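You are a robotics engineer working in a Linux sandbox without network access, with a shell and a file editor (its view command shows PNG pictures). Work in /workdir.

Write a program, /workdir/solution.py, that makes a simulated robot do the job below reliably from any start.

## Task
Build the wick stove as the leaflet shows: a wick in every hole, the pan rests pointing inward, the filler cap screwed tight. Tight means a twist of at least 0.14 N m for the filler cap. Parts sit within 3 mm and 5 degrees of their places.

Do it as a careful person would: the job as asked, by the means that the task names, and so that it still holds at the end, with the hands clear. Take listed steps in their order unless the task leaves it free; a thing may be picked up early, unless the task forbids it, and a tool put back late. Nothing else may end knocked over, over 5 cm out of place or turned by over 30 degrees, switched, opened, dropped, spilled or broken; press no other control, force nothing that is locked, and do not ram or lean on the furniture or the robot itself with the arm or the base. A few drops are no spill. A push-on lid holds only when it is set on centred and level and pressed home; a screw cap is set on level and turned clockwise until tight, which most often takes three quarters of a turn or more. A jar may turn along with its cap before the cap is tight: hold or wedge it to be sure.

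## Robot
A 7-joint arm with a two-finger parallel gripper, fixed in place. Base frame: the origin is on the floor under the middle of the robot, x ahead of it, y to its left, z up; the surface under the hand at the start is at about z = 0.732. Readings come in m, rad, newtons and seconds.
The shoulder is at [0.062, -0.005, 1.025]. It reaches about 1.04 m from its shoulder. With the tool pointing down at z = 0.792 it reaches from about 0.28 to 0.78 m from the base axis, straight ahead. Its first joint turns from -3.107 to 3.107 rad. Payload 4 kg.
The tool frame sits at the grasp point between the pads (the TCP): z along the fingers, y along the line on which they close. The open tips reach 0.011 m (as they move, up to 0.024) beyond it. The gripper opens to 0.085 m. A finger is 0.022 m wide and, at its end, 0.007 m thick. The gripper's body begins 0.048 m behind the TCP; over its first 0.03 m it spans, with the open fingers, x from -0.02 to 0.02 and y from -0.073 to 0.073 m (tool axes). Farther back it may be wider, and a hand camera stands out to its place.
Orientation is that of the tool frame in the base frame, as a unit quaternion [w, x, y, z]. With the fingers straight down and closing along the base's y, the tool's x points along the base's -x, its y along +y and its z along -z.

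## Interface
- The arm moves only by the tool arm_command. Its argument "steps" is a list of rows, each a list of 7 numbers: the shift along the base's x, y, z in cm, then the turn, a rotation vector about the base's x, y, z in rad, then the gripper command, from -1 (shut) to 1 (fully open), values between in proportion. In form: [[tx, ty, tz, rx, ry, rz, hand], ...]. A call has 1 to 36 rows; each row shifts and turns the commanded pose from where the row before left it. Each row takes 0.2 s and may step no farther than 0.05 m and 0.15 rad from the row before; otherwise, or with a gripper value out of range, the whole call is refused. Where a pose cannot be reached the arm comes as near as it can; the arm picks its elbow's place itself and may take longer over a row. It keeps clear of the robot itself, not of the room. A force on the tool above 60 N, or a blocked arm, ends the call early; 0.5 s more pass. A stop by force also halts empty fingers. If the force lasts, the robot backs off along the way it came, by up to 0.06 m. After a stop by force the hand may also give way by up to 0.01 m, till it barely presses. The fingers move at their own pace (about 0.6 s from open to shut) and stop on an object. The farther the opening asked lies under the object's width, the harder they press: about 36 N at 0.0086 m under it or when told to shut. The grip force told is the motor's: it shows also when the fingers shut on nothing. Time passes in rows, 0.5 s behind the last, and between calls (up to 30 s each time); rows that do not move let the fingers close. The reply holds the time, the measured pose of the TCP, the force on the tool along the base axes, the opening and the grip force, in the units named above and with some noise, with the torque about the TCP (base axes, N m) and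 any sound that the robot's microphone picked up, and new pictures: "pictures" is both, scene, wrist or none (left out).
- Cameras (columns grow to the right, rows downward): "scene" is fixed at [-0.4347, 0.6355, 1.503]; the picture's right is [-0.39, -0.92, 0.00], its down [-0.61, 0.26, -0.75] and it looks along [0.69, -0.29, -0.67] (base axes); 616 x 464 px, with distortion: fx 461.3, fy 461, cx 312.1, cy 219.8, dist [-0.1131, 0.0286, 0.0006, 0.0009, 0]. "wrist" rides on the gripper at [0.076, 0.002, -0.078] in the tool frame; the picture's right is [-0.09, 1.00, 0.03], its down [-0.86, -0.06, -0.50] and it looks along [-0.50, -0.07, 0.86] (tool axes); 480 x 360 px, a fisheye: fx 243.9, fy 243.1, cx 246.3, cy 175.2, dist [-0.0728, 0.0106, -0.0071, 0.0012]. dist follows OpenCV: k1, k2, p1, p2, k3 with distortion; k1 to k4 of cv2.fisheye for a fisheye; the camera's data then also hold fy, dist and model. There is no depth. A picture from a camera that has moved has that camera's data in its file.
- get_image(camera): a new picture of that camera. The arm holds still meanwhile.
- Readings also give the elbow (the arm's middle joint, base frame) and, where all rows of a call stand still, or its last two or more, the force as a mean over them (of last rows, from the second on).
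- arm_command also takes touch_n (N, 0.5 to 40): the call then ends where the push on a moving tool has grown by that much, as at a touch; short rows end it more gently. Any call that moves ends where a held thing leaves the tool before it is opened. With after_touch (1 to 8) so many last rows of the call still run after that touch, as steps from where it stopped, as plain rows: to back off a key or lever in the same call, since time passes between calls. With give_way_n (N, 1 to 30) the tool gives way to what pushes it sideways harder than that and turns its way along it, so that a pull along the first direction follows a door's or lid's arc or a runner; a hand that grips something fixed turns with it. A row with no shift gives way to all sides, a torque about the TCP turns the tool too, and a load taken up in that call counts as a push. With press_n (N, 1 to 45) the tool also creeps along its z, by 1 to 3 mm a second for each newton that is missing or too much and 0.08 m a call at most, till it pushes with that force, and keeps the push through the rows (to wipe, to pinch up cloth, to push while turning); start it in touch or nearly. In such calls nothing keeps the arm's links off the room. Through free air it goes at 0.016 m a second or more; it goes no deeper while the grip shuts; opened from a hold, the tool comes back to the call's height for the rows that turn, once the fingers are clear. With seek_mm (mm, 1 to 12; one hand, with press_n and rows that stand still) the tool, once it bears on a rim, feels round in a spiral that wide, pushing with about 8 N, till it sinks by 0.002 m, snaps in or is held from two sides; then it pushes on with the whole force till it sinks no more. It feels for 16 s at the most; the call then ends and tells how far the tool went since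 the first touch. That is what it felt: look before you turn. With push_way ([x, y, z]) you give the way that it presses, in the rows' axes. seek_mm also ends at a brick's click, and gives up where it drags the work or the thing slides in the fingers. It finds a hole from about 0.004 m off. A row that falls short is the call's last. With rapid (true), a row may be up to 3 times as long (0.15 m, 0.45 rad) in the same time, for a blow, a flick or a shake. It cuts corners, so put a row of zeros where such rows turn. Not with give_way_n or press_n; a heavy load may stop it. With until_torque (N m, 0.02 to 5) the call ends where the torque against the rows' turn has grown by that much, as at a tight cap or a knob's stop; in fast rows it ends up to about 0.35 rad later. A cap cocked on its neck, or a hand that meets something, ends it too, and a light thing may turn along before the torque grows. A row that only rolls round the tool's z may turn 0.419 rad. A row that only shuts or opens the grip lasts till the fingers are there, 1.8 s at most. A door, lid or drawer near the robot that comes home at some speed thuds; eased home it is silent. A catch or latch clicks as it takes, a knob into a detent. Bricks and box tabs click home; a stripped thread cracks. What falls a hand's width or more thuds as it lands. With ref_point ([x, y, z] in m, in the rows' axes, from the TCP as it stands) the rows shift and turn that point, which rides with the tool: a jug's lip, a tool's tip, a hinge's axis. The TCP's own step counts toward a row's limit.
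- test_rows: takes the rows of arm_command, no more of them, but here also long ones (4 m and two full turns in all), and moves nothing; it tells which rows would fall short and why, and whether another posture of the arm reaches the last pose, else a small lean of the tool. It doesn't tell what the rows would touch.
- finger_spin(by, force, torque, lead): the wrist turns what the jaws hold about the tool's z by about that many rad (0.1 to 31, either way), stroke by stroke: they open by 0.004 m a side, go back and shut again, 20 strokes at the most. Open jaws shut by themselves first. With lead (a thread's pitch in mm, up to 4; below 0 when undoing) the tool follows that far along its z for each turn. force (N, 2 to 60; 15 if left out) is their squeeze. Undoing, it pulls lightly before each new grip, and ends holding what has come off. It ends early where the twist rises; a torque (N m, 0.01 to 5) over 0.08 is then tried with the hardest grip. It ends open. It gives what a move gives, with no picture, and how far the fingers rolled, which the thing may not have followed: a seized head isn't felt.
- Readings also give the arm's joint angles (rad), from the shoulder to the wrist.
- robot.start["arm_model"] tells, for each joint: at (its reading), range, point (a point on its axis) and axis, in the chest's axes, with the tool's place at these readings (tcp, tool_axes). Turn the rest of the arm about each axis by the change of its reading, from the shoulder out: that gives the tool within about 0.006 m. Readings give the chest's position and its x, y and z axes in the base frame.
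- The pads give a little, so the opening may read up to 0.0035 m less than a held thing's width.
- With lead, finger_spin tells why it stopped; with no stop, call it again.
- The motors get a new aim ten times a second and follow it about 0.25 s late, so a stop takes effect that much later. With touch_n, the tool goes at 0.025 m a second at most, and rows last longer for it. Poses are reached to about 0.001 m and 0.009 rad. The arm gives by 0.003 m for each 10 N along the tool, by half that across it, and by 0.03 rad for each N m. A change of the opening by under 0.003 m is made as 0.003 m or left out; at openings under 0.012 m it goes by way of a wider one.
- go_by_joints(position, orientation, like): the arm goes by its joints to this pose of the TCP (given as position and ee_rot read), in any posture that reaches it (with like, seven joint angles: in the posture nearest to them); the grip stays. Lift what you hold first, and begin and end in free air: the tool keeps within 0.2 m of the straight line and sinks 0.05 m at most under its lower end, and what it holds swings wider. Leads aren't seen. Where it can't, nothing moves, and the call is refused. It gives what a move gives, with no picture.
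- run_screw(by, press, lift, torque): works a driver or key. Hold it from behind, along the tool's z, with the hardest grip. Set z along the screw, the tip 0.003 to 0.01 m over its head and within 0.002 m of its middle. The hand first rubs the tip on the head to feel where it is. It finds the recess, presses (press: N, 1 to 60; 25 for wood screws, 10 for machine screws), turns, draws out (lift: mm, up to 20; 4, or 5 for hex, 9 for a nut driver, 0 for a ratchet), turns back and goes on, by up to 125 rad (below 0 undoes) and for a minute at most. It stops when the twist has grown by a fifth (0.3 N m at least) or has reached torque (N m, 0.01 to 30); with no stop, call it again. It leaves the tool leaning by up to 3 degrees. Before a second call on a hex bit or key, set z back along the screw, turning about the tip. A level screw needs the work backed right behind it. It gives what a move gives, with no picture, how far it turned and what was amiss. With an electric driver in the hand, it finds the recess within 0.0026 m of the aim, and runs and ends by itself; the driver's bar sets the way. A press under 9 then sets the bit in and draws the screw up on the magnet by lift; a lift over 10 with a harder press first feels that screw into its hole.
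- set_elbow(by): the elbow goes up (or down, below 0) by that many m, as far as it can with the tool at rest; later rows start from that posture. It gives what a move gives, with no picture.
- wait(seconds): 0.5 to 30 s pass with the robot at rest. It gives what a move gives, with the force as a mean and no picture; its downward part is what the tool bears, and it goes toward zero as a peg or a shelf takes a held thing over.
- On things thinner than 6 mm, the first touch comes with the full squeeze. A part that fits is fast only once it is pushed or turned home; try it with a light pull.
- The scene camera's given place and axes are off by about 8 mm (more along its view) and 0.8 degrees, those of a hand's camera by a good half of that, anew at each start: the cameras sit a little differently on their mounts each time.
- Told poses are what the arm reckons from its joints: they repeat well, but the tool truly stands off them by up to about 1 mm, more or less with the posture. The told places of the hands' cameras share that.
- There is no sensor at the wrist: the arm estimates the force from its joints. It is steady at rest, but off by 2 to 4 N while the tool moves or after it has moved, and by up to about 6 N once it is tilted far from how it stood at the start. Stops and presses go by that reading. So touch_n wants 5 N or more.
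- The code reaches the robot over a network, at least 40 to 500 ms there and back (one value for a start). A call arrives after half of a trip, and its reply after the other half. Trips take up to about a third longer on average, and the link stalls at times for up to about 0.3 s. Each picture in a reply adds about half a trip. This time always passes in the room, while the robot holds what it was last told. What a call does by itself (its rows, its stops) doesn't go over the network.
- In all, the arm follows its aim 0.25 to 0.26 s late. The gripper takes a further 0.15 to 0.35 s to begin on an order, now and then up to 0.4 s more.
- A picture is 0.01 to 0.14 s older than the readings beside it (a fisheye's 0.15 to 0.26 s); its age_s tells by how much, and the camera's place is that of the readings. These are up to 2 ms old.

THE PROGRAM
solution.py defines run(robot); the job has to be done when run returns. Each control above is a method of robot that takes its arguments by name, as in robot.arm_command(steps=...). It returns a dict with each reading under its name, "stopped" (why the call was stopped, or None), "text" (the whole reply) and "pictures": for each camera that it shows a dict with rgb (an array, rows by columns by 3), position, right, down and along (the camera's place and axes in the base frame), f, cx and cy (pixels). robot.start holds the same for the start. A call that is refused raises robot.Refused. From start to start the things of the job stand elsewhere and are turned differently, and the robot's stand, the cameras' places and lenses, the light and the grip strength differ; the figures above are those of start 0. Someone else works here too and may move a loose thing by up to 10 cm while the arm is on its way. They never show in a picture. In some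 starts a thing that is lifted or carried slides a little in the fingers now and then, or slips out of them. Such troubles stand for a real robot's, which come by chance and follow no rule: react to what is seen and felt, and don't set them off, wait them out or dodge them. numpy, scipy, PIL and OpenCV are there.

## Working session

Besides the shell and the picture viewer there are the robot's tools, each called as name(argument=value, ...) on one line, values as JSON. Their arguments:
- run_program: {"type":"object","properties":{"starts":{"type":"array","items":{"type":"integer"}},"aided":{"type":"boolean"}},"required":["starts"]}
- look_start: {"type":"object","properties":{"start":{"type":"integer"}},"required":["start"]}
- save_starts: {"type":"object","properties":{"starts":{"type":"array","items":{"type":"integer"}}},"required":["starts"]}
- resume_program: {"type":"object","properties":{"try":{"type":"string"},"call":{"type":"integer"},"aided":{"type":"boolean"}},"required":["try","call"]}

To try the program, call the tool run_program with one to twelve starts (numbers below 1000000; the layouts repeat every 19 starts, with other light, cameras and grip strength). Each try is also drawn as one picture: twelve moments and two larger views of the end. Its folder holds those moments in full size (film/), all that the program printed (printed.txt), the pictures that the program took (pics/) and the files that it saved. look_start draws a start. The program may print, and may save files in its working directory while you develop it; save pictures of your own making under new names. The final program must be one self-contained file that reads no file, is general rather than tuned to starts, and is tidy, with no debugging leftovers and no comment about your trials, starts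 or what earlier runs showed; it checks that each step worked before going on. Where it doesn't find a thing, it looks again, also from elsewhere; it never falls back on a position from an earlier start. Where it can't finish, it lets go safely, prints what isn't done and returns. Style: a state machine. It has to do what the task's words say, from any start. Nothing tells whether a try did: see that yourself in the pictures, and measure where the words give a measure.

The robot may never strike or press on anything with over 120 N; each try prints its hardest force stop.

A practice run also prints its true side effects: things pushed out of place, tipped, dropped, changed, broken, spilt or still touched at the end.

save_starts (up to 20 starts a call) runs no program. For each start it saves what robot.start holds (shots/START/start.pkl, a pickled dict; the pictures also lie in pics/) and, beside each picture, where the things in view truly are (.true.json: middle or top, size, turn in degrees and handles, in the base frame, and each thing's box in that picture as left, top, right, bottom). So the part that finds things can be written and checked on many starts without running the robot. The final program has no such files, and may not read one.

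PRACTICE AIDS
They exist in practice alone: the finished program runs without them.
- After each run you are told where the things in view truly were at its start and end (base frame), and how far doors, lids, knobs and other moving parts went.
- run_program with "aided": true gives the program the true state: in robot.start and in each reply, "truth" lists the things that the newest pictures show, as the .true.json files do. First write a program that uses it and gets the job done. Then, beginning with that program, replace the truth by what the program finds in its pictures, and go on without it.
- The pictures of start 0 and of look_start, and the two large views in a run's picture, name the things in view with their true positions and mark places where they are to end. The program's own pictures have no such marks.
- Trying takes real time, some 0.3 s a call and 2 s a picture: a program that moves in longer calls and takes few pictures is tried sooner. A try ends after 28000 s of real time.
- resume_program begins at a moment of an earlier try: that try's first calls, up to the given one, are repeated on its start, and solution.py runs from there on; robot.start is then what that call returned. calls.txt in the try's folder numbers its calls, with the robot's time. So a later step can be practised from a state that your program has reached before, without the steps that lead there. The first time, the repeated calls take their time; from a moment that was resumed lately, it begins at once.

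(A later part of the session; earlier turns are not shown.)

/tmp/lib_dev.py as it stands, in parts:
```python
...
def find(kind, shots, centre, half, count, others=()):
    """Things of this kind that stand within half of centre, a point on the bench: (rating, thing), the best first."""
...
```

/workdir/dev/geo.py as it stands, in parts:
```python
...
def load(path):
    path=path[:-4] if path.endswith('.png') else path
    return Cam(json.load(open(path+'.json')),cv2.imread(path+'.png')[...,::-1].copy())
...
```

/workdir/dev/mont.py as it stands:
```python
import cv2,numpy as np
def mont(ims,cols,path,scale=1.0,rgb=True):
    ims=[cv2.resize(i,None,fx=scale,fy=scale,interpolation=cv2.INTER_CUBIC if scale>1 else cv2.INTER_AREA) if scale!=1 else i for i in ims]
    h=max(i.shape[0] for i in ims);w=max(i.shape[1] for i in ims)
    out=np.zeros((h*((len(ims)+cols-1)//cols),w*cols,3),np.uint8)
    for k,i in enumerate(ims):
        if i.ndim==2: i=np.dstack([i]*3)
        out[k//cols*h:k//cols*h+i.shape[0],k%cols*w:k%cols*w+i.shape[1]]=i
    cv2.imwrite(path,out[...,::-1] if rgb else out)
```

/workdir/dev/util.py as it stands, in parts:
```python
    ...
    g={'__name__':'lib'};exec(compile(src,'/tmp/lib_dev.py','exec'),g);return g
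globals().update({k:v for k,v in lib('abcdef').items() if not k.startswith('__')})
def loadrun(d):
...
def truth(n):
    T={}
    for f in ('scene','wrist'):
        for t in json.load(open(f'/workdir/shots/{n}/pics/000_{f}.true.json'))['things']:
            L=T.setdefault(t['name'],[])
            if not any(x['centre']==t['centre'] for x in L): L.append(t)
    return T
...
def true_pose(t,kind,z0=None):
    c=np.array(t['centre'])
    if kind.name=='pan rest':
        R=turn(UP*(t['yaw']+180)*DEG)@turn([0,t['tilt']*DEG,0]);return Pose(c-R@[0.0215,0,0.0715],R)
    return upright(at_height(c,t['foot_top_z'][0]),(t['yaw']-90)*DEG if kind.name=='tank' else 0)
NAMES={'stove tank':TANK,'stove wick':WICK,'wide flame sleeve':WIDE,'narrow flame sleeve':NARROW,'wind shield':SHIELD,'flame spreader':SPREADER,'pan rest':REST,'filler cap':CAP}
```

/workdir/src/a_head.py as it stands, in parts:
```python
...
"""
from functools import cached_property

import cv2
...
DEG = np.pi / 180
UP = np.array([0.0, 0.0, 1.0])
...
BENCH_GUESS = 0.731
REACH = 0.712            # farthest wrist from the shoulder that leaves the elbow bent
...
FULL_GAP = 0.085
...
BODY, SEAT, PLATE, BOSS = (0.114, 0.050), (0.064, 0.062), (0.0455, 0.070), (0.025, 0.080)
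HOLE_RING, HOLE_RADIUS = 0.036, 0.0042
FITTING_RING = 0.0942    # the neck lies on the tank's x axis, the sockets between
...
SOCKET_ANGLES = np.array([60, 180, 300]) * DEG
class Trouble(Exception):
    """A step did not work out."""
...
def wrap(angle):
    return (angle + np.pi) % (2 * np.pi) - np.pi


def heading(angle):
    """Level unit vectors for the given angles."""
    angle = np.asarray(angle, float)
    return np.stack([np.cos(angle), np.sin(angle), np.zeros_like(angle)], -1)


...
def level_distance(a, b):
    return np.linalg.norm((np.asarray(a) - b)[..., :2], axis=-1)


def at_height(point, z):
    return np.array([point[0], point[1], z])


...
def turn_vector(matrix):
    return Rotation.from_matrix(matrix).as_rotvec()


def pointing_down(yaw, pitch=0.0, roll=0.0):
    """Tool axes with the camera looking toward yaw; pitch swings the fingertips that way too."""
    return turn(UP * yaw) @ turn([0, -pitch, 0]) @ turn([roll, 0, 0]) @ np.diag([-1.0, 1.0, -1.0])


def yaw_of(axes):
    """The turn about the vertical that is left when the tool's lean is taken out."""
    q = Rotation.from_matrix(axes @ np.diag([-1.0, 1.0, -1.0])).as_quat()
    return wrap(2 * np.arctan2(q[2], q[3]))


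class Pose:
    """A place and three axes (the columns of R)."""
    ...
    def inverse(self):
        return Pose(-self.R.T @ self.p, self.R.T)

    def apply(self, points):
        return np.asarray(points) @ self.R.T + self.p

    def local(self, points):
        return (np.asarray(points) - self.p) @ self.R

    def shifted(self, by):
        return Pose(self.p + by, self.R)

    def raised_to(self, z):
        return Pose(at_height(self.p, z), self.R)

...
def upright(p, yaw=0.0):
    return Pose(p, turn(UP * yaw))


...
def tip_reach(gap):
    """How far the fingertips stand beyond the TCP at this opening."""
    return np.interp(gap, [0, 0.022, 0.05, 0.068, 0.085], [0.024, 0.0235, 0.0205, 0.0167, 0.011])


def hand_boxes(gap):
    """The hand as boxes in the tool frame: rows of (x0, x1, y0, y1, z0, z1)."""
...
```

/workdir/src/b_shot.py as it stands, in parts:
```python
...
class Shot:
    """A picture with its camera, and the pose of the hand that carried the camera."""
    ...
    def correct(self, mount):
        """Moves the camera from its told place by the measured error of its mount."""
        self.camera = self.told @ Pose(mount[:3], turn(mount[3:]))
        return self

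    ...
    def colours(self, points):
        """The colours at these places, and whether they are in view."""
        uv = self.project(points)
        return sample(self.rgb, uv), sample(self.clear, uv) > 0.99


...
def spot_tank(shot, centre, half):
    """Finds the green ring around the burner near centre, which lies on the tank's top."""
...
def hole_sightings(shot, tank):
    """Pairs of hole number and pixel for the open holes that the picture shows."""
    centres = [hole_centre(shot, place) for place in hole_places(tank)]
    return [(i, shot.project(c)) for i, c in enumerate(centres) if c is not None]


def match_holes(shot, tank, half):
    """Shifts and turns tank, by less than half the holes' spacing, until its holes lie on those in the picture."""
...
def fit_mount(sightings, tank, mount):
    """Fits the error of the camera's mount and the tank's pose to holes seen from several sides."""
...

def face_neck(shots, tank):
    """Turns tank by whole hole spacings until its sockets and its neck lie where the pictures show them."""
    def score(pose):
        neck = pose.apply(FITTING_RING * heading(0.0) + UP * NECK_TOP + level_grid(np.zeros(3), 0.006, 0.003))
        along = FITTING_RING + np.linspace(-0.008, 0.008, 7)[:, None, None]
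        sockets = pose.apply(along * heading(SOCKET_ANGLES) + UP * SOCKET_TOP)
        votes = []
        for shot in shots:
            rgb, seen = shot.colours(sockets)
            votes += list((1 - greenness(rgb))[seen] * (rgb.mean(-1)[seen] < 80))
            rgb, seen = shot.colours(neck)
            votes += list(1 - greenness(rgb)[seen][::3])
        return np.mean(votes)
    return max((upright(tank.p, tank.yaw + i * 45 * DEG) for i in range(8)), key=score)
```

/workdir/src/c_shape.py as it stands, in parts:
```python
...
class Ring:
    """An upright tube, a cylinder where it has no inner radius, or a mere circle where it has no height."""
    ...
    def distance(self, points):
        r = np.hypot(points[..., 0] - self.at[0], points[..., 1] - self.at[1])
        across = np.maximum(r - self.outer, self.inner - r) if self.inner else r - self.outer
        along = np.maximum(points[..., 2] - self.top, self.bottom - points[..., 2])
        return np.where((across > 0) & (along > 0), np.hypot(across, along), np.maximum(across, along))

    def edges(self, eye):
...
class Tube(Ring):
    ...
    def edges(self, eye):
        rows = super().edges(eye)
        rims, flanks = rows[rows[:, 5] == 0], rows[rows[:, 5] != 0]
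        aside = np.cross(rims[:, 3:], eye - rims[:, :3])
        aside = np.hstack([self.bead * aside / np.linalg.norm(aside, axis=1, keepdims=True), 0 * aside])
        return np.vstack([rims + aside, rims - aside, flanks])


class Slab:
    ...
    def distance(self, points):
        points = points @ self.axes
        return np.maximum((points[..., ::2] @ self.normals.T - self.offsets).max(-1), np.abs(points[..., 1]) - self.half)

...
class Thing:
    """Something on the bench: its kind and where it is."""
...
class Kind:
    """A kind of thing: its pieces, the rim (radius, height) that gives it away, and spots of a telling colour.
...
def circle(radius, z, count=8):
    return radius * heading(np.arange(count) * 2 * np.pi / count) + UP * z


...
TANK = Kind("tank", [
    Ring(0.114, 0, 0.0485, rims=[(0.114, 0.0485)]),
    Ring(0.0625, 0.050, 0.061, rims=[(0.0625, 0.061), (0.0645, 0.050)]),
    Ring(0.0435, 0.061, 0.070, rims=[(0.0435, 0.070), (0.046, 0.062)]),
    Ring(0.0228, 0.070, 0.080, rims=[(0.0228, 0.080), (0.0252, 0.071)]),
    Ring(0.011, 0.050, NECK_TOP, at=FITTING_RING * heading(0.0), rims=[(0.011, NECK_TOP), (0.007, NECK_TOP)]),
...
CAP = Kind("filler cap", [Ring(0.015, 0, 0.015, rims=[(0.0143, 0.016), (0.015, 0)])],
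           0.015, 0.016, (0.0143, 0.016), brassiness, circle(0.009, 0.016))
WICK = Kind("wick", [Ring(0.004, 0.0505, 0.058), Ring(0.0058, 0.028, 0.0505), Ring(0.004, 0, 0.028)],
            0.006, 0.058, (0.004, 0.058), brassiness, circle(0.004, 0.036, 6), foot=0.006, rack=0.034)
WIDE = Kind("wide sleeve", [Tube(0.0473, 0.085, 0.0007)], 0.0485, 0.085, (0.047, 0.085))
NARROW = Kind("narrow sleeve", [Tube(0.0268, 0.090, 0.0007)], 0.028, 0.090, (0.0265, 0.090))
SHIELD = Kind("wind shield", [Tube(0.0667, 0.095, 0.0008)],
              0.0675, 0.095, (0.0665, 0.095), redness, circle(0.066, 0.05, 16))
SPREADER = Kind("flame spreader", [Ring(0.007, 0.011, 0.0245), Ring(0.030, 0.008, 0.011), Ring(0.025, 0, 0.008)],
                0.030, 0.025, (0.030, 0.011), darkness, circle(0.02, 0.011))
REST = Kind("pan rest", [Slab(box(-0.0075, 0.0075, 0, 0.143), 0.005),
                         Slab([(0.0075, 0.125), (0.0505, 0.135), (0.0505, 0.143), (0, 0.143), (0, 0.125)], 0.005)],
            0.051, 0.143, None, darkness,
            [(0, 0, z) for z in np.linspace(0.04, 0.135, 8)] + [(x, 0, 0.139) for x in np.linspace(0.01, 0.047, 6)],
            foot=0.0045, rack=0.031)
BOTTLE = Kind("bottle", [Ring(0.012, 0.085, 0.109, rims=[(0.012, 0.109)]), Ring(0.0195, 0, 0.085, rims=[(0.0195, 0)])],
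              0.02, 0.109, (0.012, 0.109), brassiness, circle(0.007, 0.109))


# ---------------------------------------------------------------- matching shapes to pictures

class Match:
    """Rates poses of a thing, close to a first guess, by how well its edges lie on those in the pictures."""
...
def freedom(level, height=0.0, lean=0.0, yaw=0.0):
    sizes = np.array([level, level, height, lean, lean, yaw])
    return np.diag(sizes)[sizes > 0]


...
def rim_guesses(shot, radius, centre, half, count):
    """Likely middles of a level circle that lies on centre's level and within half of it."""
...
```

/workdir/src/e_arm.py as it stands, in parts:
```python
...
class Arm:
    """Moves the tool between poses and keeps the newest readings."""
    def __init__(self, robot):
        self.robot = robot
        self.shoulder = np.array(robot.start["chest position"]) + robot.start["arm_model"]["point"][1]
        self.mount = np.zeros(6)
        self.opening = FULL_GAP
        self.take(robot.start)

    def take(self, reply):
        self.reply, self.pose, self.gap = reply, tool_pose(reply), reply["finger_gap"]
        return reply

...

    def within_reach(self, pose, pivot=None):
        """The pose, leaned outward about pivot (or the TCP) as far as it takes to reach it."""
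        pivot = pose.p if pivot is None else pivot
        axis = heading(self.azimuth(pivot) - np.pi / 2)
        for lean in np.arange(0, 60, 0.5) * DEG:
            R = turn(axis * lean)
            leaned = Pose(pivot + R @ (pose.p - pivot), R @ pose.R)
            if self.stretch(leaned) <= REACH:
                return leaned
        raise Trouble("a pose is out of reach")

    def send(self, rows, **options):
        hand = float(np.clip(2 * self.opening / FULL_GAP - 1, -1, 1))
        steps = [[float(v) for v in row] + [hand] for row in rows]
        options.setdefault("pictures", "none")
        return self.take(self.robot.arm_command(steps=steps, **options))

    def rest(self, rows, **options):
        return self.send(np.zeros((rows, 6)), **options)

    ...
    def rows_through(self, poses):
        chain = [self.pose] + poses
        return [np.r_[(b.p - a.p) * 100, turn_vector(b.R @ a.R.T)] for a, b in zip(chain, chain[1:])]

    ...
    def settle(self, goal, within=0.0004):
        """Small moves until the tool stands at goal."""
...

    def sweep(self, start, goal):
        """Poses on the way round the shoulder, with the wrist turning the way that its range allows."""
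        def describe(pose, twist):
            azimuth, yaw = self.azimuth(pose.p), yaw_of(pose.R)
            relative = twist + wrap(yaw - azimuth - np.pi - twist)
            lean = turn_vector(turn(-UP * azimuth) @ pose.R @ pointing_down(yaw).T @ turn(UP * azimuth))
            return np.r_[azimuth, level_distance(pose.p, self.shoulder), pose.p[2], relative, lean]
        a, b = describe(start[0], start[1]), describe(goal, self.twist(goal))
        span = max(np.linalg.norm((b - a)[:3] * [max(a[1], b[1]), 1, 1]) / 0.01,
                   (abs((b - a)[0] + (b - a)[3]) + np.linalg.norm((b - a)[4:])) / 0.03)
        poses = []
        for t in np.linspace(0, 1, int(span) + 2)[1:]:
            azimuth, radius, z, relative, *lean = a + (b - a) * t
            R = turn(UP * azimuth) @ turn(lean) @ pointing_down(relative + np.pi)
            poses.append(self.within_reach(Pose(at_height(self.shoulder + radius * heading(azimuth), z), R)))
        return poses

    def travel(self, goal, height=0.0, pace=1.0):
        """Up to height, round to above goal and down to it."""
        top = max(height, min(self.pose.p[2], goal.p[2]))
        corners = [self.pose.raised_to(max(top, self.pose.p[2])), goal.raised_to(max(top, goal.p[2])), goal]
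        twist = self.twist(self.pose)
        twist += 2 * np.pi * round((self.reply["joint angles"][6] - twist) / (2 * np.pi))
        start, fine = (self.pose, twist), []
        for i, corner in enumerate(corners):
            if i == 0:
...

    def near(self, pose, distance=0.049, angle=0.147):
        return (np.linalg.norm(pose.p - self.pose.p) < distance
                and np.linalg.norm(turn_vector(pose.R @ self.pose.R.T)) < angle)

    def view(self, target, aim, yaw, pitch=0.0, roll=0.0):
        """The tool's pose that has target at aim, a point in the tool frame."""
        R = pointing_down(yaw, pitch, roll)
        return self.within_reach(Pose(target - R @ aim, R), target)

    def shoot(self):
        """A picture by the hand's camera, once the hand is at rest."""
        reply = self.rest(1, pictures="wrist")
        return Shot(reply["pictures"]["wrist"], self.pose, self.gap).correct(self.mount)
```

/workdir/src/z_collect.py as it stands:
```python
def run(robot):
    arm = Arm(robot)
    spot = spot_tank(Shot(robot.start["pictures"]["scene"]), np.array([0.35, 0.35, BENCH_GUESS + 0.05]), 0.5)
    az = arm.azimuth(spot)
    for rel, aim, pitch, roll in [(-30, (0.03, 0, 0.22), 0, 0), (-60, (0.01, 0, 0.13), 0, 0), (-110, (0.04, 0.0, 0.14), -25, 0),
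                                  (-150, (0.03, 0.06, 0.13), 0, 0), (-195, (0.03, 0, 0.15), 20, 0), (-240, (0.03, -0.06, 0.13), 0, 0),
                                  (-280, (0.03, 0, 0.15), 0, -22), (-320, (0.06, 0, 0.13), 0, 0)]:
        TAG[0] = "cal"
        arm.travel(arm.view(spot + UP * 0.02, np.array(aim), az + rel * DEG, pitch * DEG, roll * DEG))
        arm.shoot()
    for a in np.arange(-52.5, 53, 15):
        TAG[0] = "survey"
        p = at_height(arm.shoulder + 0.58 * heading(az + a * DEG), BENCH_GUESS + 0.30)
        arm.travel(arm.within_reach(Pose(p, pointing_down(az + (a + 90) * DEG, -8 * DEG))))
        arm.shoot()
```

```bash
cd /workdir; python3 - <<'E'
s=open('src/e_arm.py').read()
s=s.replace('''        self.mount = np.zeros(6)
''','''        self.mount, self.white = np.zeros(6), np.ones(3)
        self.pivot = np.zeros(3)     # in the tool frame: what stays on its way when the tool has to lean
''')
s=s.replace('''leaned outward about pivot (or the TCP) as far as it takes to reach it."""
        pivot = pose.p if pivot is None else pivot''','''leaned outward about a pivot as far as it takes to reach it."""
        pivot = pose.apply(self.pivot) if pivot is None else pivot''')
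a=s.index('    def travel(');b=s.index('    def near(')
s=s[:a]+'''    def route(self, goal, height):
        """Closely spaced poses: up to height, round to above goal, and down to it."""
        twist = self.twist(self.pose)
        twist += 2 * np.pi * round((self.reply["joint angles"][6] - twist) / (2 * np.pi))
        top = max(height, min(self.pose.p[2], goal.p[2]))
        first, second = self.pose.raised_to(max(top, self.pose.p[2])), goal.raised_to(max(top, goal.p[2]))
        up = [self.within_reach(self.pose.raised_to(z)) for z in np.arange(self.pose.p[2], first.p[2], 0.01)[1:]]
        down = [self.within_reach(goal.raised_to(z)) for z in np.arange(goal.p[2], second.p[2], 0.01)[::-1]]
        return up, self.sweep(first, twist, second), down

    def follow(self, route):
        poses, last = [], self.pose
        for leg in route:
            for pose, following in zip(leg, leg[1:] + [None]):
                if (following is None or np.linalg.norm(following.p - last.p) > 0.042
                        or np.linalg.norm(turn_vector(following.R @ last.R.T)) > 0.135):
                    poses.append(pose)
                    last = pose
        while poses:
            if not self.near(poses[0]):
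                self.line(poses[0])
            stopped = self.send(self.rows_through(poses[:36]))["stopped"]
            if stopped:
                raise Trouble("the arm was stopped: " + stopped)
            poses = poses[36:]
        if not self.near(last, 0.006, 0.04):
            self.line(last)
            if not self.near(last, 0.01, 0.06):
                raise Trouble("the arm fell short")

'''+s[b:]
s=s.replace("def sweep(self, start, goal):","def sweep(self, start, twist, goal):").replace("describe(start[0], start[1])","describe(start, twist)")
s=s.replace('self.pose, self.gap).correct(self.mount)','self.pose, self.gap, self.white).correct(self.mount)')
open('src/e_arm.py','w').write(s)

s=open('src/b_shot.py').read()
s=s.replace('''def face_neck(shots, tank):
    """Turns tank by whole hole spacings until its sockets and its neck lie where the pictures show them."""''','''def face_neck(shots, tank, step):
    """Turns tank by whole steps until its sockets and its neck lie where the pictures show them."""''')
s=s.replace("return max((upright(tank.p, tank.yaw + i * 45 * DEG) for i in range(8)), key=score)","return max((upright(tank.p, tank.yaw + angle) for angle in np.arange(0, 2 * np.pi, step)), key=score)")
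open('src/b_shot.py','w').write(s)
s=open('src/c_shape.py').read()
s=s.replace('''

# ---------------------------------------------------------------- matching''','''RACK = Kind("rack", [Ring(0.04, 0, 0.03)], 0.04, 0.03)


# ---------------------------------------------------------------- matching''',1).replace("circle(0.007, 0.109))\nRACK","circle(0.007, 0.109))\nRACK")
open('src/c_shape.py','w').write(s)
E
grep -n -B2 -A3 '^RACK' src/c_shape.py
cat > src/f_plan.py <<'E'
# ---------------------------------------------------------------- the steps, and how to hold their parts

@dataclass
class Hold:
    """How the fingers take a kind of part. Heights count in the part's frame."""
    width: float         # the opening with the part between the pads
    opening: float       # on the way in
    release: float       # on the way out
    low: float           # the lowest corner of the fingertips
    inset: float         # from the fingertips' end to where the part's axis crosses them
    wall: float = 0.0    # the radius of a tube that is pinched by its wall


HOLDS = {CAP: Hold(0.030, 0.048, 0.040, 0.004, 0.006),
         WICK: Hold(0.012, 0.028, 0.019, 0.037, 0.008),
         WIDE: Hold(0.0035, 0.018, 0.014, 0.063, 0.010, wall=0.0468),
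         NARROW: Hold(0.056, 0.072, 0.064, 0.071, 0.009),
         SPREADER: Hold(0.014, 0.032, 0.026, 0.0125, 0.006),
         SHIELD: Hold(0.003, 0.018, 0.0125, 0.077, 0.009, wall=0.066),
         REST: Hold(0.005, 0.022, 0.018, 0.107, 0.018)}


@dataclass
class Step:
    """A part and its seat in the tank's frame."""
    name: str
    kind: Kind
    seat: Pose
    entry: float         # how far above its seat the part meets the tank
    hover: float         # how far above its seat it is lined up


def leaflet():
    return [Step("filler cap", CAP, upright(FITTING_RING * heading(0.0) + UP * 0.0614), 0.0046, 0.020),
            *(Step(f"wick {i + 1}", WICK, upright(place), 0.028, 0.040) for i, place in enumerate(circle(HOLE_RING, 0.042))),
            Step("wide sleeve", WIDE, upright(UP * 0.062), 0.008, 0.048),
            Step("narrow sleeve", NARROW, upright(UP * 0.070), 0.010, 0.087),
            Step("flame spreader", SPREADER, upright(UP * 0.152), 0.008, 0.022),
            Step("wind shield", SHIELD, upright(UP * 0.050), 0.012, 0.075),
            *(Step(f"pan rest {i + 1}", REST, upright(FITTING_RING * heading(angle) + UP * 0.051, angle + np.pi), 0.027, 0.040)
              for i, angle in enumerate(SOCKET_ANGLES))]


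def grips(kind):
    """The ways to hold a part: poses of the tool in the part's frame."""
    hold, found = HOLDS[kind], []
    for pitch in np.arange(-40, 41, 5 if kind is REST else 10) * DEG:
        for yaw in (0, np.pi) if kind is REST else (0,):
            for y in (-hold.wall, hold.wall) if hold.wall else (0,):
                R = pointing_down(yaw, pitch)
                crossing = np.array([0, y, hold.low + 0.011 * abs(np.sin(pitch)) + hold.inset * np.cos(pitch)])
                found.append(Pose(crossing - (tip_reach(hold.width) - hold.inset) * R[:, 2], R))
    return found


def turns(kind):
    """The turns about its axis that leave a part as it is."""
    return [upright(np.zeros(3), yaw) for yaw in ([0] if kind is REST else np.arange(0, 360, 15) * DEG)]


@cache
def hand_points(gap):
    """Points all over the hand, in the tool frame."""
    points = []
    for limits in hand_boxes(gap).reshape(-1, 3, 2):
        spacing = 0.007 if limits[2, 1] > -0.02 else 0.013
        grid = np.stack(np.meshgrid(*(np.linspace(a, b, int((b - a) / spacing) + 2) for a, b in limits)), -1)
        points.append(grid[((grid == limits[:, 0]) | (grid == limits[:, 1])).any(-1)])
    return np.vstack(points)


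def body_points(kind):
    """Points on the edges of a part, in its own frame."""
    return np.vstack([piece.edges(np.array([1.0, 0, 0]))[:, :3] for piece in kind.pieces])


def clearances(points, things):
    """How near each thing comes to the points; what is far away counts as 0.05."""
    gaps = np.full(len(things), 0.05)
    for i, thing in enumerate(things):
        size = np.hypot(thing.kind.radius, thing.kind.height / 2) + 0.03
        near = points[((points - thing.middle) ** 2).sum(1) < size ** 2]
        gaps[i] = thing.distance(near).min(initial=0.05)
    return gaps
E
cat > src/g_job.py <<'E'
# ---------------------------------------------------------------- the bench

class Bench:
    """What is known of the things on the bench."""

    def __init__(self, tank):
        self.tank = Thing(TANK, tank)
        self.loose = []      # parts that wait, and what stands about
        self.fitted = []     # (kind, pose in the tank's frame)

    @property
    def level(self):
        return self.tank.pose.p[2]

    def stove(self):
        return [self.tank] + [Thing(kind, self.tank.pose @ pose) for kind, pose in self.fitted]

    def things(self, without=None):
        return self.stove() + [thing for thing in self.loose if thing is not without]

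    def is_free(self, thing, without=None):
        """Whether thing can be where it seems to be, with the things that are known."""
        for other in self.things(without):
            same = other.kind is thing.kind
            apart = min(2 * thing.kind.radius, 0.03) if same else 0.7 * max(thing.kind.radius, other.kind.radius)
            if other.kind is not RACK and level_distance(thing.pose.p, other.pose.p) < apart:
                return False
        return True


# ---------------------------------------------------------------- the job

class State(Enum):
    CALIBRATE = auto()
    SURVEY = auto()
    CHOOSE = auto()
    LOCATE = auto()
    PICK = auto()
    CARRY = auto()
    SEAT = auto()
    TIGHTEN = auto()
    RELEASE = auto()
    INSPECT = auto()
    RECOVER = auto()
    FINISH = auto()
    DONE = auto()


class Job:
    """The state machine: each state is a method that returns the next state."""

    def __init__(self, robot):
        self.robot, self.arm = robot, Arm(robot)
        self.bench = None
        self.steps = leaflet()
        self.part = None     # the thing to be fitted next
        self.held = None     # its pose in the tool frame, while it is held
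        self.troubles = 0

    def run(self):
        state = State.CALIBRATE
        while state is not State.DONE:
            try:
                state = getattr(self, state.name.lower())()
            except (Trouble, self.robot.Refused) as trouble:
                print(f"{self.step.name}, {state.name.lower()}: {trouble}")
                self.troubles += 1
                state = State.RECOVER if self.troubles < 6 else State.DONE
        if self.steps:
            print("Not done: " + ", ".join(step.name for step in self.steps))

    @property
    def step(self):
        return self.steps[0]

    @property
    def hold(self):
        return HOLDS[self.step.kind]

    @property
    def seat_pose(self):
        return self.bench.tank.pose @ self.step.seat

    # ------------------------------------------------------------ moving and looking

    def go(self, goal):
        """Takes the tool to goal, as low as the things on the way allow."""
        arm = self.arm
        points = hand_points(round(arm.gap, 3))[::2]
        arm.pivot = np.zeros(3)
        if self.held:
            points = np.vstack([points, self.held.apply(body_points(self.step.kind))])
            arm.pivot = self.held.p
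        things = self.bench.things() if self.bench else []
        far = level_distance(goal.p, arm.pose.p) > 0.12
        floor = (self.bench.level if self.bench else BENCH_GUESS) + (0.12 if far else 0.02)
        for height in min(goal.p[2], arm.pose.p[2]) + np.arange(0, 0.4, 0.02):
            route = arm.route(goal, height)
            swept = (pose.apply(points) for pose in route[1][::-2])
            if all(p[:, 2].min() > floor and clearances(p, things).min(initial=1) > 0.02 for p in swept):
                break
        arm.follow(route)

    def look(self, target, distance, yaw, pitch=0.0):
        """A picture of target from about so far beyond the TCP."""
        self.go(self.arm.view(target, np.array([0.015, 0, distance]), self.arm.allowed(target, yaw), pitch))
        return self.arm.shoot()

    def stance_cost(self, tool, gap, rise, things):
        """How awkward it is to stand at tool and to rise from there; infinite where the hand cannot."""
        arm = self.arm
        stretch = max(arm.stretch(tool), arm.stretch(tool.shifted(UP * rise)))
        twist = abs(arm.twist(tool))
        points = tool.apply(hand_points(gap))
        if stretch > REACH or twist > 162 * DEG or points[:, 2].min() < self.bench.level + 0.002:
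            return np.inf
        gaps = clearances(points, things)
        if gaps.min() < 0.001:
            return np.inf
        tight = np.clip(0.02 / gaps - 1, 0, None)
        return 0.3 * tight.sum() + max(stretch - REACH + 0.015, 0) * 60 + 0.1 * twist

    def best_stance(self, pose, grip, gap, rise, things):
        """The cost and the tool's pose of the best way to stand at a part with this grip."""
        tools = [pose @ spin @ grip for spin in turns(self.step.kind)]
        return min(((self.stance_cost(tool, gap, rise, things), tool) for tool in tools), key=lambda pair: pair[0])

    def plan(self, part):
        """The grip that suits both the part's place and its seat: its cost, the grip, and the tool's pose."""
        things, best = self.bench.things(without=part), (np.inf, None, None)
        rise = max(part.kind.rack - part.kind.foot + 0.01, 0.035)
        for grip in sorted(grips(part.kind), key=lambda grip: grip.R[2, 2]):
            cost = 4 * (1 + grip.R[2, 2]) + abs(grip.R[2, 0])
            if cost < best[0]:
                picking, tool = self.best_stance(part.pose, grip, self.hold.opening, rise, things)
                cost += picking
            if cost < best[0]:
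                cost += self.best_stance(self.seat_pose, grip, self.hold.release, self.step.hover, things)[0]
            if cost < best[0]:
                best = (cost, grip, tool)
        return best

    def measure_tank(self, shots, others=()):
        """Brings the tank's pose up to date. Tells whether the pictures show it near where it was."""
        tank = self.bench.tank
        match = Match(TANK, tank.pose, shots, self.bench.things()[1:] + list(others))
        if match.weight < 60:
            return False
        pose, score = match.best(freedom(0.0015, yaw=0.015))
        note("tank", pose, score, match.weight)
        if score > 0.4:
            tank.pose = pose
        return score > 0.4

    def find_tank(self):
        """Looks for the tank from above, near where it was."""
        tank = self.bench.tank
        for side in (90, -90, 180):
            shot = self.look(tank.pose.p + UP * 0.05, 0.26 + 0.14 * bool(self.held), self.arm.azimuth(tank.pose.p) + side * DEG)
            if self.measure_tank([shot]):
                return
            (_, centre), = rim_guesses(shot, BODY[0], tank.pose.p + UP * 0.0485, 0.13, 1)
            was, tank.pose = tank.pose, face_neck([shot], upright(at_height(centre, self.bench.level)), 2 * DEG)
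            if self.measure_tank([shot]):
                return
            tank.pose = was
        raise Trouble("the tank is not to be seen")

    # ------------------------------------------------------------ getting to know the bench

    def calibrate(self):
        """Finds the tank, and by its holes the bench's height and the error of the camera's mount."""
        arm = self.arm
        scene = Shot(self.robot.get_image(camera="scene")["pictures"]["scene"])
        spot = spot_tank(scene, np.array([0.35, 0.35, BENCH_GUESS + BODY[1]]), 0.5)
        if spot is None:
            raise Trouble("the tank is not to be seen")
        azimuth, tank, mount, shots, sightings, miss = arm.azimuth(spot), None, np.zeros(6), [], [], 1.0
        for side, aim, pitch, roll in [(-30, (0.03, 0, 0.22), 0, 0), (-60, (0.01, 0, 0.13), 0, 0),
                                       (-110, (0.04, 0, 0.14), -25, 0), (-150, (0.03, 0.06, 0.13), 0, 0),
                                       (-195, (0.03, 0, 0.15), 20, 0), (-240, (0.03, -0.06, 0.13), 0, 0),
                                       (-280, (0.03, 0, 0.15), 0, -22), (-320, (0.06, 0, 0.13), 0, 0)]:
            self.go(arm.view(spot + UP * 0.02, np.array(aim), azimuth + side * DEG, pitch * DEG, roll * DEG))
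            shot = arm.shoot().correct(mount)
            shots.append(shot)
            if tank is None:
                spot = spot_tank(shot, spot, 0.13)
                tank = spot is not None and match_holes(shot, upright(spot - UP * BODY[1]), 0.02)
            here = tank and match_holes(shot, tank, 0.015)
            if not here:
                raise Trouble("the tank's holes are not to be seen")
            seen = hole_sightings(shot, here)
            if seen:
                sightings.append((shot, seen))
            if len(sightings) > 1:
                mount, tank, miss = fit_mount(sightings, tank, mount)
        if len(sightings) < 5 or miss > 0.4:
            raise Trouble("the views of the tank do not agree")
        tank = face_neck([shot.correct(mount) for shot in shots], tank, 45 * DEG)
        grey = np.median(np.vstack([shot.colours(tank.apply(circle(0.055, SEAT[1], 36)))[0] for shot in shots]), 0)
        arm.mount, arm.white, self.bench = mount, grey / grey.mean(), Bench(tank)
        note("cal", tank, miss)
        return State.SURVEY

    def survey(self):
        """Goes over the whole bench and lists what stands on it."""
        arm, bench = self.arm, self.bench
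        arm.grip(FULL_GAP)
        middle, shots = arm.azimuth(bench.tank.pose.p), []
        for azimuth in middle + np.arange(-52, 54, 15) * DEG:
            place = at_height(arm.shoulder + 0.58 * heading(azimuth), bench.level + 0.30)
            self.go(arm.within_reach(Pose(place, pointing_down(azimuth + np.pi / 2, -8 * DEG)), place))
            shots.append(arm.shoot())
        bench.loose = []
        for kind in (SHIELD, WIDE, NARROW, REST, SPREADER, BOTTLE, CAP, WICK):
            wanted = 4 if kind is BOTTLE else sum(step.kind is kind for step in self.steps)
            for rating, thing in find(kind, shots, bench.tank.pose.p, 0.55, wanted + 3) if wanted else []:
                if wanted and rating > (0.25 if kind is WICK else 0.33) and bench.is_free(thing):
                    note("survey " + kind.name, thing.pose, rating, kind=kind)
                    bench.loose.append(thing)
                    wanted -= 1
                    if kind.rack:
                        bench.loose.append(Thing(RACK, upright(at_height(thing.pose.p, bench.level))))
        return State.CHOOSE

    # ------------------------------------------------------------ one part

    def choose(self):
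        """Picks out the part for the next step."""
        if not self.steps:
            return State.FINISH
        parts = [thing for thing in self.bench.loose if thing.kind is self.step.kind]
        if not parts:
            raise Trouble("no such part is known")
        self.part = min(parts, key=lambda part: level_distance(part.pose.p, self.arm.shoulder))
        return State.LOCATE

    def locate(self):
        """Looks at the part from close by, last from right above the grip."""
        arm, bench, part = self.arm, self.bench, self.part
        cost, self.grip, tool = self.plan(part)
        if tool is None:
            raise Trouble("the hand cannot get at the part")
        note("plan", tool, cost, np.arcsin(self.grip.R[2, 0]) / DEG)
        spin = (part.pose.inverse() @ tool @ self.grip.inverse()).yaw
        shots = []
        arm.grip(max(self.hold.opening, 0.05))
        if part.kind is REST:
            shots.append(self.look(part.pose.apply([0.01, 0, 0.10]), 0.13, yaw_of(tool.R) + 60 * DEG))
        self.go(arm.within_reach(tool.shifted(UP * 0.055), tool.p))
        shots.append(arm.shoot())
        others = bench.things(without=part)
        match = Match(part.kind, part.pose, shots, others, bench.level + part.kind.rack - 0.001)
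        pose, score = match.best(freedom(0.002, 0.0005, 0.015, 0.03) if part.kind is REST else freedom(0.002), rounds=12)
        note("locate", pose, score, match.weight, kind=part.kind)
        if score < 0.36:
            raise Trouble("the part is not where it was")
        part.pose = pose
        self.stance = pose @ upright(np.zeros(3), spin) @ self.grip
        return State.PICK

    def pick(self):
        arm, part = self.arm, self.part
        arm.grip(self.hold.opening)
        above = self.stance.shifted(UP * (part.kind.height - self.hold.low + 0.006))
        arm.line(above)
        arm.settle(above)
        if arm.line(self.stance, step=0.005, touch_n=8):
            raise Trouble("the fingers met something on the way down")
        arm.settle(self.stance)
        arm.grip(0.0)
        self.bench.loose.remove(part)
        self.held = self.grip.inverse()
        self.check_grip()
        self.track([arm.shoot()])
        arm.line(self.stance.shifted(UP * max(part.kind.rack - part.kind.foot + 0.008, 0.02)), step=0.008)
        self.check_grip()
        return State.CARRY

    def check_grip(self):
        if not -0.0025 < self.arm.gap - self.hold.width < 0.002 or self.arm.gap < 0.001:
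            raise Trouble("the part is not in the fingers")

    def track(self, shots):
        """Brings the part's pose in the hand up to date, where the picture shows that it has slid."""
        tool, kind = self.arm.pose, self.step.kind
        pose = tool @ self.held
        match = Match(kind, pose, shots, self.bench.things())
        axes = np.kron(np.eye(2), tool.R.T)
        pad = tool.apply([0, 0, tip_reach(self.hold.width) - self.hold.inset])
        _, still = match.best(np.diag([0.0003, 0.0003, 0.0003, 0.003, 0.003, 0.003]) @ axes, pad, rounds=4, caution=0.02)
        slid, score = match.best(np.diag([0.001, 0.0003, 0.003, 0.003, 0.05, 0.003]) @ axes, pad, rounds=12, count=240)
        note("track", pose, still, kind=kind)
        note("track2", slid, score, *(tool.R.T @ (slid.p - pose.p) * 1000), (tool.R.T @ turn_vector(slid.R @ pose.R.T))[1] / DEG, kind=kind)
        if score > still + 0.08:
            self.held = tool.inverse() @ slid

    def carry(self):
        """Brings the part over its seat, and looks at both until they are in line."""
        arm, kind = self.arm, self.step.kind
        cost, tool = self.best_stance(self.seat_pose, self.held.inverse(), self.hold.release, self.step.hover, self.bench.things())
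        if cost == np.inf:
            raise Trouble("the hand cannot get at the seat")
        self.spin = upright(np.zeros(3), (self.seat_pose.inverse() @ tool @ self.held).yaw)
        self.go(self.over_seat(self.step.hover))
        for _ in range(3):
            self.check_grip()
            shot = arm.shoot()
            self.track([shot])
            if not self.measure_tank([shot], [Thing(kind, arm.pose @ self.held)]):
                self.find_tank()
                self.go(self.over_seat(self.step.hover))
            elif arm.near(self.over_seat(self.step.hover), 0.003, 0.02):
                return State.SEAT
            else:
                arm.line(self.over_seat(self.step.hover))
        raise Trouble("the part does not line up with its seat")

    def over_seat(self, height):
        """The tool's pose that holds the part so far above its seat."""
        return (self.seat_pose @ self.spin @ self.held.inverse()).shifted(UP * height)

    def above_seat(self):
        return (self.arm.pose @ self.held).p[2] - self.seat_pose.p[2]

    def seat(self):
        """Lowers the part until it touches, and feels for the way in where it stands on a rim."""
        arm, step = self.arm, self.step
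        arm.settle(self.over_seat(step.hover))
        stopped = arm.line(self.over_seat(step.entry + 0.005), step=0.005, touch_n=6)
        if not stopped:
            arm.settle(self.over_seat(step.entry + 0.005))
            arm.line(self.over_seat(-0.004), step=0.002, touch_n=6)
        note("touch", arm.pose, self.above_seat() * 1000)
        if self.above_seat() > 0.55 * step.entry:
            arm.rest(4, press_n=10, seek_mm=4, push_way=[0, 0, -1])
            note("seek", arm.pose, self.above_seat() * 1000)
        if self.above_seat() > 0.55 * step.entry:
            raise Trouble("the part does not go in")
        if step.kind is CAP:
            return State.TIGHTEN
        arm.rest(5, press_n=12, push_way=[0, 0, -1])
        note("press", arm.pose, self.above_seat() * 1000)
        return State.RELEASE

    def tighten(self):
        """Screws the cap down in strokes, within the sector where the hand has room."""
        arm, start = self.arm, self.arm.pose
        azimuth = arm.azimuth(start.p)
        yaws = azimuth - np.arange(25, 340, 5) * DEG
        points, things = hand_points(0.045), self.bench.things()[1:]
        room = [clearances(Pose(start.p - UP * 0.009, pointing_down(yaw)).apply(points), things).min() > 0.012 for yaw in yaws]
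        here = np.abs(wrap(yaws - yaw_of(start.R))).argmin()
        first = last = here
        while last - first < 24 and (last + 1 < len(yaws) and room[last + 1] or first > 0 and room[first - 1]):
            if last + 1 < len(yaws) and room[last + 1]:
                last += 1
            else:
                first -= 1
        stroke, turned = (last - first) * 5 * DEG, 0.0
        note("stroke", start, stroke / DEG, first, here, last)
        by = max((last - here) * 5 * DEG, 0.1)
        while turned < 30:
            reply = arm.take(self.robot.finger_spin(by=by, force=20, torque=0.22, lead=2.7))
            turned += abs(reply["fingers rolled"])
            arm.opening = arm.gap
            if reply["stopped"]:
                break
            back = (yaws[first] - yaw_of(arm.pose.R)) % (2 * np.pi)
            arm.send([[0, 0, 0, 0, 0, back / 7]] * 7)
            arm.settle(Pose(at_height(start.p, arm.pose.p[2]), pointing_down(yaws[first])))
            by = stroke
        note("tight", arm.pose, turned, self.above_seat() * 1000)
        self.step.seat = self.step.seat.raised_to(0.0526)
        return State.RELEASE

    def release(self):
        arm = self.arm
        if self.step.kind is not CAP:
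            arm.line(arm.pose.shifted(UP * 0.002))
            arm.grip(self.hold.release)
        self.held, arm.pivot = None, np.zeros(3)
        arm.line(arm.pose.shifted(UP * (self.step.kind.height - self.hold.low + 0.005)), step=0.008)
        return State.INSPECT

    def inspect(self):
        """Looks from two sides whether the part sits in its place."""
        arm, bench, step = self.arm, self.bench, self.step
        bench.fitted.append((step.kind, step.seat))
        arm.opening = 0.06
        target, yaw = self.seat_pose.apply(UP * step.kind.height), yaw_of(arm.pose.R)
        shots = [self.look(target, 0.10, yaw + side * DEG) for side in (0, 80)]
        self.measure_tank(shots)
        match = Match(step.kind, self.seat_pose, shots, bench.stove()[:-1])
        pose, score = match.best(freedom(0.001, 0.002, 0.015, 0.03 * (step.kind is REST)), rounds=12)
        top = self.seat_pose.local(pose.apply(UP * step.kind.height)) - UP * step.kind.height
        note("inspect", pose, score, *(top * 1000), pose.tilt / DEG, kind=step.kind)
        self.steps.pop(0)
        return State.CHOOSE

    def recover(self):
        arm = self.arm
        self.troubles += 1
        if self.bench is None:
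            return State.CALIBRATE
        arm.shoot()
        if self.held and arm.gap > 0.001:
            arm.grip(self.hold.release)
        self.held = None
        arm.line(arm.within_reach(arm.pose.shifted(UP * 0.08)))
        arm.shoot()
        return State.SURVEY

    def finish(self):
        self.go(self.arm.within_reach(self.arm.pose.raised_to(self.bench.level + 0.33)))
        return State.DONE


def run(robot):
    Job(robot).run()
E
python3 - <<'E'
s=open('/workdir/src/a_head.py').read()
s=s.replace("from functools import cached_property\n","from dataclasses import dataclass\nfrom enum import Enum, auto\nfrom functools import cache, cached_property\n")
open('/workdir/src/a_head.py','w').write(s)
s=open('/workdir/src/e_arm.py').read()
s=s.replace('''    def within_reach(''','''    def allowed(self, point, yaw):
        """The yaw nearest to this one that keeps the last joint off its ends, with the tool above point."""
        far = self.azimuth(point) + np.pi
        return far + np.clip(wrap(yaw - far), -150 * DEG, 150 * DEG)

    def within_reach(''')
open('/workdir/src/e_arm.py','w').write(s)
E
mv src/z_collect.py dev/z_collect.py
cat > src/y_debug.py <<'E'


# ---- development hooks
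import pickle as _pk, sys as _sys, traceback as _tb, time as _tm
_LOG, _CALLS, _NOTES, _JOB, _TRUTH, _N = [], [], [], [None], [[]], [0]
_shoot, _run, _take, _init = Arm.shoot, run, Arm.take, Job.__init__
_NAMES = {'tank': 'stove tank', 'wick': 'stove wick', 'wide sleeve': 'wide flame sleeve', 'narrow sleeve': 'narrow flame sleeve'}
def _stack(n):
    f = _sys._getframe(2); names = []
    while f and len(names) < n and f.f_code.co_name != 'run':
        names.append(f.f_code.co_name); f = f.f_back
    return "/".join(names)
def _pp(p): return None if p is None else (p.p.copy(), p.R.copy())
def _init2(self, robot):
    _JOB[0] = self; _init(self, robot)
def _shoot2(self):
    s = _shoot(self); j = _JOB[0]
    r = dict(self.reply); r["tag"] = _stack(4); r["mount"] = self.mount.copy(); r["white"] = self.white.copy()
    pic = dict(r["pictures"]["wrist"]); pic["rgb"] = cv2.imencode(".png", pic["rgb"])[1]; r["pictures"] = {"wrist": pic}
    r["step"] = j.steps[0].name if j.steps else ""; r["held"] = _pp(j.held); r["call"] = _N[0]
    r["things"] = [(t.kind.name, _pp(t.pose)) for t in j.bench.things()] if j.bench else []
    _TRUTH[0] = r.get("truth") or []
    _LOG.append(r)
    _CALLS.append(f"   shot {len(_LOG)-1} {r['tag']}")
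    return s
def _take2(self, r):
    extra = [l for l in r['text'].split('\n') if l.split(':')[0] not in ('time_s','position','ee_rot','ft_force','mean force','torque','finger_gap','grip_force','joint angles','elbow','chest position','chest axes',"joints allow a turn about the tool's z of")]
    _CALLS.append(f"{_N[0]} t{r['time_s']} {_stack(5)} {r['position']} F{r.get('mean force', r['ft_force'])} T{r['torque']} gap {r['finger_gap']} j7 {r['joint angles'][6]} {' '.join(extra)[:260]}")
    _N[0] += 1
    return _take(self, r)
def note(tag, pose, *vals, kind=None):
    j = _JOB[0]; err = ""
    kind = kind or (TANK if tag in ("tank", "cal") else None)
    T = _TRUTH[0]
    if isinstance(T, dict): T = T.get("things") or sum([v.get("things", []) if isinstance(v, dict) else v for v in T.values()], [])
    if kind:
        c = pose.apply([0.0215 if kind is REST else 0, 0, kind.height / 2])
        T = [t for t in T if t["name"] == _NAMES.get(kind.name, kind.name) and "centre" in t]
        if T:
            t = min(T, key=lambda t: np.linalg.norm(c - t["centre"]))
            err = " err " + " ".join(f"{x:.1f}" for x in (c - t["centre"]) * 1000) + f" tilt {pose.tilt/DEG:.1f}/{t['tilt']}"
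            if kind in (TANK, REST): err += f" yaw {wrap(pose.yaw - (t['yaw'] + (-90 if kind is TANK else 180)) * DEG) / DEG:.1f}"
    line = f"{j.steps[0].name if j.steps else ''}: {tag} s{len(_LOG)-1} c{_N[0]} " + " ".join(f"{v:.2f}" for v in vals) + err
    _CALLS.append("   # " + line); _NOTES.append(line)
Arm.shoot, Arm.take, Job.__init__ = _shoot2, _take2, _init2
_print = print
def print(*a, **k):
    line = ">> " + " ".join(str(x) for x in a)
    _CALLS.append("   " + line); _NOTES.append(line + f" s{len(_LOG)-1} c{_N[0]}"); _print(*a, **k)
def run(robot):
    t0 = _tm.process_time()
    try:
        _run(robot)
    except Exception:
        print(_tb.format_exc()[-900:])
    finally:
        _NOTES.append(f"cpu {_tm.process_time() - t0:.0f}")
        _pk.dump((None, _LOG), open("log.pkl", "wb"))
        open("trace.txt", "w").write("\n".join(_CALLS) + "\n")
        open("notes.txt", "w").write("\n".join(_NOTES) + "\n")
E
cat > build.sh <<'E'
#!/bin/bash
cd /workdir
python3 - <<'P'
import glob
parts=sorted(glob.glob('src/[a-g]_*.py'))
open('solution.py','w').write('\n\n'.join(open(f).read().strip('\n')+'\n' for f in parts)+open('src/y_debug.py').read())
P
python3 -m pyflakes solution.py 2>/dev/null; python3 -c "import solution"
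E
chmod +x build.sh; ./build.sh; df -h /workdir | tail -1; grep -o '"truth[^}]*}' runs/009_start0/*.txt | head -2; python3 - <<'E'
import pickle
st,log=pickle.load(open('/workdir/runs/004_start0/log.pkl','rb'));print(type(st['truth']),str(st['truth'])[:300]); print(str(log[33].get('truth'))[:600])
E
grep -h "finger_spin\|rolled" /workdir/runs/00[56]_start0/printed.txt | head -3 | cut -c1-400
```

```text
168-BOTTLE = Kind("bottle", [Ring(0.012, 0.085, 0.109, rims=[(0.012, 0.109)]), Ring(0.0195, 0, 0.085, rims=[(0.0195, 0)])],
169-              0.02, 0.109, (0.012, 0.109), brassiness, circle(0.007, 0.109))
170:RACK = Kind("rack", [Ring(0.04, 0, 0.03)], 0.04, 0.03)
171-
172-
173-# ---------------------------------------------------------------- matching shapes to pictures
/dev/vda        252G  1.8G   80G   3% /
<class 'list'> [{'name': 'stove tank', 'centre': [0.403, 0.424, 0.772], 'size': [0.228, 0.228, 0.08], 'yaw': 34.0, 'tilt': 0, 'foot_top_z': [0.732, 0.812]}, {'name': 'stove wick', 'centre': [0.112, 0.547, 0.767], 'size': [0.012, 0.012, 0.058], 'yaw': 123.0, 'tilt': 0, 'foot_top_z': [0.738, 0.796]}, {'name': 'stove
[{'name': 'stove tank', 'centre': [0.403, 0.424, 0.772], 'size': [0.228, 0.228, 0.08], 'yaw': 34.0, 'tilt': 0, 'foot_top_z': [0.732, 0.812]}, {'name': 'stove wick', 'centre': [0.112, 0.547, 0.767], 'size': [0.012, 0.012, 0.058], 'yaw': 123.0, 'tilt': 0, 'foot_top_z': [0.738, 0.796]}, {'name': 'stove wick', 'centre': [0.136, 0.515, 0.767], 'size': [0.012, 0.012, 0.058], 'yaw': -160.0, 'tilt': 0, 'foot_top_z': [0.738, 0.796]}, {'name': 'stove wick', 'centre': [0.16, 0.483, 0.767], 'size': [0.012, 0.012, 0.058], 'yaw': -74.0, 'tilt': 0, 'foot_top_z': [0.738, 0.796]}, {'name': 'stove wick', 'centr
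spin [0.4558, 0.3464, 0.818] -130 [1.04, -0.01, 1.01] [0.11, 0.0, -0.09] 0.0448 0.1  fingers rolled: 6.004 strokes: 3
fingers rolled: 6.004
spin [0.4553, 0.3464, 0.8155] -294 [1.01, 0.73, 0.43] [-0.2, 0.01, -0.1] 0.0448 0.1  fingers rolled: 6.004 strokes: 3
```

```bash
cd /workdir; sed -i "s/lib('abcdef')/lib('abcdefg')/" dev/util.py; cat > dev/t13.py <<'E'
from util import *
class FR: pass
for n in range(19)[int(sys.argv[1])::2]:
    r=FR();r.start=pickle.load(open(f'shots/{n}/start.pkl','rb'));T=truth(n)
    j=Job(r);j.bench=Bench(true_pose(T['stove tank'][0],TANK));t0=time.time()
    for nm,k in NAMES.items():
        if k not in (TANK,CAP): j.bench.loose+=[Thing(k,true_pose(t,k)) for t in T.get(nm,[])]
    out=f"{n:2d}"
    while j.steps:
        st=j.step
        if st.kind is not CAP:
            j.choose();c,g,tool=j.plan(j.part);j.bench.loose.remove(j.part)
            if st.name not in [f'wick {i}' for i in range(2,8)] or c>3: out+=f" |{st.name[:3]} {c:.1f}"+(f" {np.arcsin(g.R[2,0])/DEG:.0f}" if g else "")
        j.bench.fitted.append((st.kind,st.seat));j.steps.pop(0)
    print(out,round(time.time()-t0))
E
export OMP_NUM_THREADS=1; python3 dev/t13.py 0 > /tmp/a.txt & python3 dev/t13.py 1 > /tmp/b.txt; wait; sort -n /tmp/a.txt /tmp/b.txt
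```

```text
 0 |wic 1.5 -10 |wic 3.1 -20 |wic 3.1 -20 |wic 7.4 40 |wid 0.1 0 |nar 1.1 0 |fla 0.7 0 |win inf |pan 0.8 0 |pan 0.7 0 |pan 0.1 0 6
 1 |wic 1.5 -10 |wic 3.9 -10 |wic 4.4 -10 |wic 7.4 40 |wid 0.3 10 |nar 1.3 10 |fla 0.7 0 |win inf |pan 1.0 -10 |pan 0.7 0 |pan 0.1 0 5
 2 |wic 1.4 20 |wic 3.1 20 |wic 5.8 40 |wic 6.1 10 |wic 6.0 10 |wic 3.5 20 |wic 7.5 40 |wid 0.2 10 |nar 2.0 30 |fla 0.9 10 |win inf |pan 0.6 0 |pan 1.4 20 |pan 0.2 0 4
 3 |wic 1.4 -10 |wic 3.1 20 |wic 6.2 10 |wic 5.9 10 |wic 5.9 10 |wic 7.5 40 |wid 0.0 0 |nar 2.0 30 |fla 0.9 10 |win inf |pan 0.5 0 |pan 1.1 -15 |pan 0.2 0 5
 4 |wic 1.4 20 |wic 5.0 40 |wic 6.4 10 |wic 6.5 10 |wic 6.7 40 |wic 7.5 40 |wid 0.3 10 |nar 2.0 30 |fla 0.9 10 |win inf |pan 0.6 0 |pan 2.7 25 |pan inf 4
 5 |wic 1.3 -10 |wic 3.2 -20 |wic 3.7 -10 |wic 7.4 40 |wid 0.0 0 |nar 2.0 30 |fla 0.7 0 |win inf |pan 0.7 0 |pan 0.7 0 |pan 0.2 0 6
 6 |wic 1.3 -10 |wic 3.7 20 |wic 5.9 10 |wic 6.1 10 |wic 3.1 20 |wic 7.5 40 |wid 1.0 30 |nar 1.5 20 |fla 0.7 0 |win inf |pan 0.6 0 |pan inf |pan 0.5 10 5
 7 |wic 1.4 -10 |wic 3.1 20 |wic 3.1 -20 |wic 7.5 40 |wid 0.1 0 |nar 1.1 0 |fla 0.9 10 |win inf |pan 0.8 0 |pan 0.7 0 |pan 0.3 0 7
 8 |wic 1.4 -10 |wic 3.9 -10 |wic 5.8 10 |wic 4.1 -20 |wic 7.4 40 |wid 0.1 0 |nar 1.5 20 |fla 0.7 0 |win inf |pan 0.7 0 |pan 1.2 15 |pan 0.2 0 5
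 9 |wic 1.3 -10 |wic 3.2 -20 |wic 3.8 -10 |wic 5.8 10 |wic 4.4 -10 |wic 7.4 40 |wid 0.1 0 |nar 2.1 30 |fla 0.7 0 |win inf |pan 0.8 0 |pan 1.0 15 |pan 0.3 0 6
10 |wic 1.3 -10 |wic 3.1 -20 |wic 3.0 -20 |wic 3.0 -20 |wic 7.4 40 |wid 0.0 0 |nar 1.1 0 |fla 0.7 0 |win inf |pan 0.8 0 |pan 0.7 0 |pan 0.3 0 7
11 |wic 1.4 10 |wic 3.1 -20 |wic 3.1 20 |wic 8.1 20 |wid 0.0 0 |nar 1.3 10 |fla 0.7 0 |win inf |pan 0.8 0 |pan 0.5 0 |pan 0.3 0 6
12 |wic 1.3 -10 |wic 3.1 -20 |wic 3.1 -20 |wic 3.0 -20 |wic 7.5 40 |wid 0.0 0 |nar 1.1 0 |fla 0.7 0 |win inf |pan 0.7 0 |pan 0.8 0 |pan 0.2 0 7
13 |wic 1.3 -10 |wic 3.0 -20 |wic 3.1 -20 |wic 7.4 40 |wid 0.1 0 |nar 1.3 10 |fla 0.7 0 |win inf |pan 0.7 0 |pan 0.5 0 |pan 0.2 0 7
14 |wic 1.4 -10 |wic 3.1 20 |wic 3.1 -20 |wic 7.5 40 |wid 0.0 0 |nar 1.5 20 |fla 0.7 0 |win inf |pan 0.8 0 |pan 0.6 0 |pan 0.2 0 6
15 |wic 1.4 -10 |wic 3.2 20 |wic 3.5 -20 |wic 3.3 20 |wic 7.5 40 |wid 0.0 0 |nar 1.3 10 |fla 0.7 0 |win inf |pan 1.1 15 |pan inf |pan inf 6
16 |wic 1.3 -10 |wic 3.1 -20 |wic 3.7 -20 |wic 7.4 40 |wid 0.0 0 |nar 1.2 0 |fla 0.7 0 |win inf |pan 0.8 0 |pan 0.7 0 |pan 0.2 0 6
17 |wic 1.4 -10 |wic 3.2 -20 |wic 3.8 -10 |wic 6.0 10 |wic 5.8 10 |wic 3.2 20 |wic 7.5 40 |wid 0.6 20 |nar 2.0 30 |fla 0.9 0 |win inf |pan 0.7 0 |pan 1.2 15 |pan 0.2 0 5
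18 |wic 1.4 10 |wic 3.0 20 |wic 3.1 -20 |wic 3.3 -20 |wic 8.1 -20 |wid 0.6 20 |nar 1.3 0 |fla 0.7 0 |win inf |pan 0.7 0 |pan 0.7 0 |pan 0.3 0 6
```

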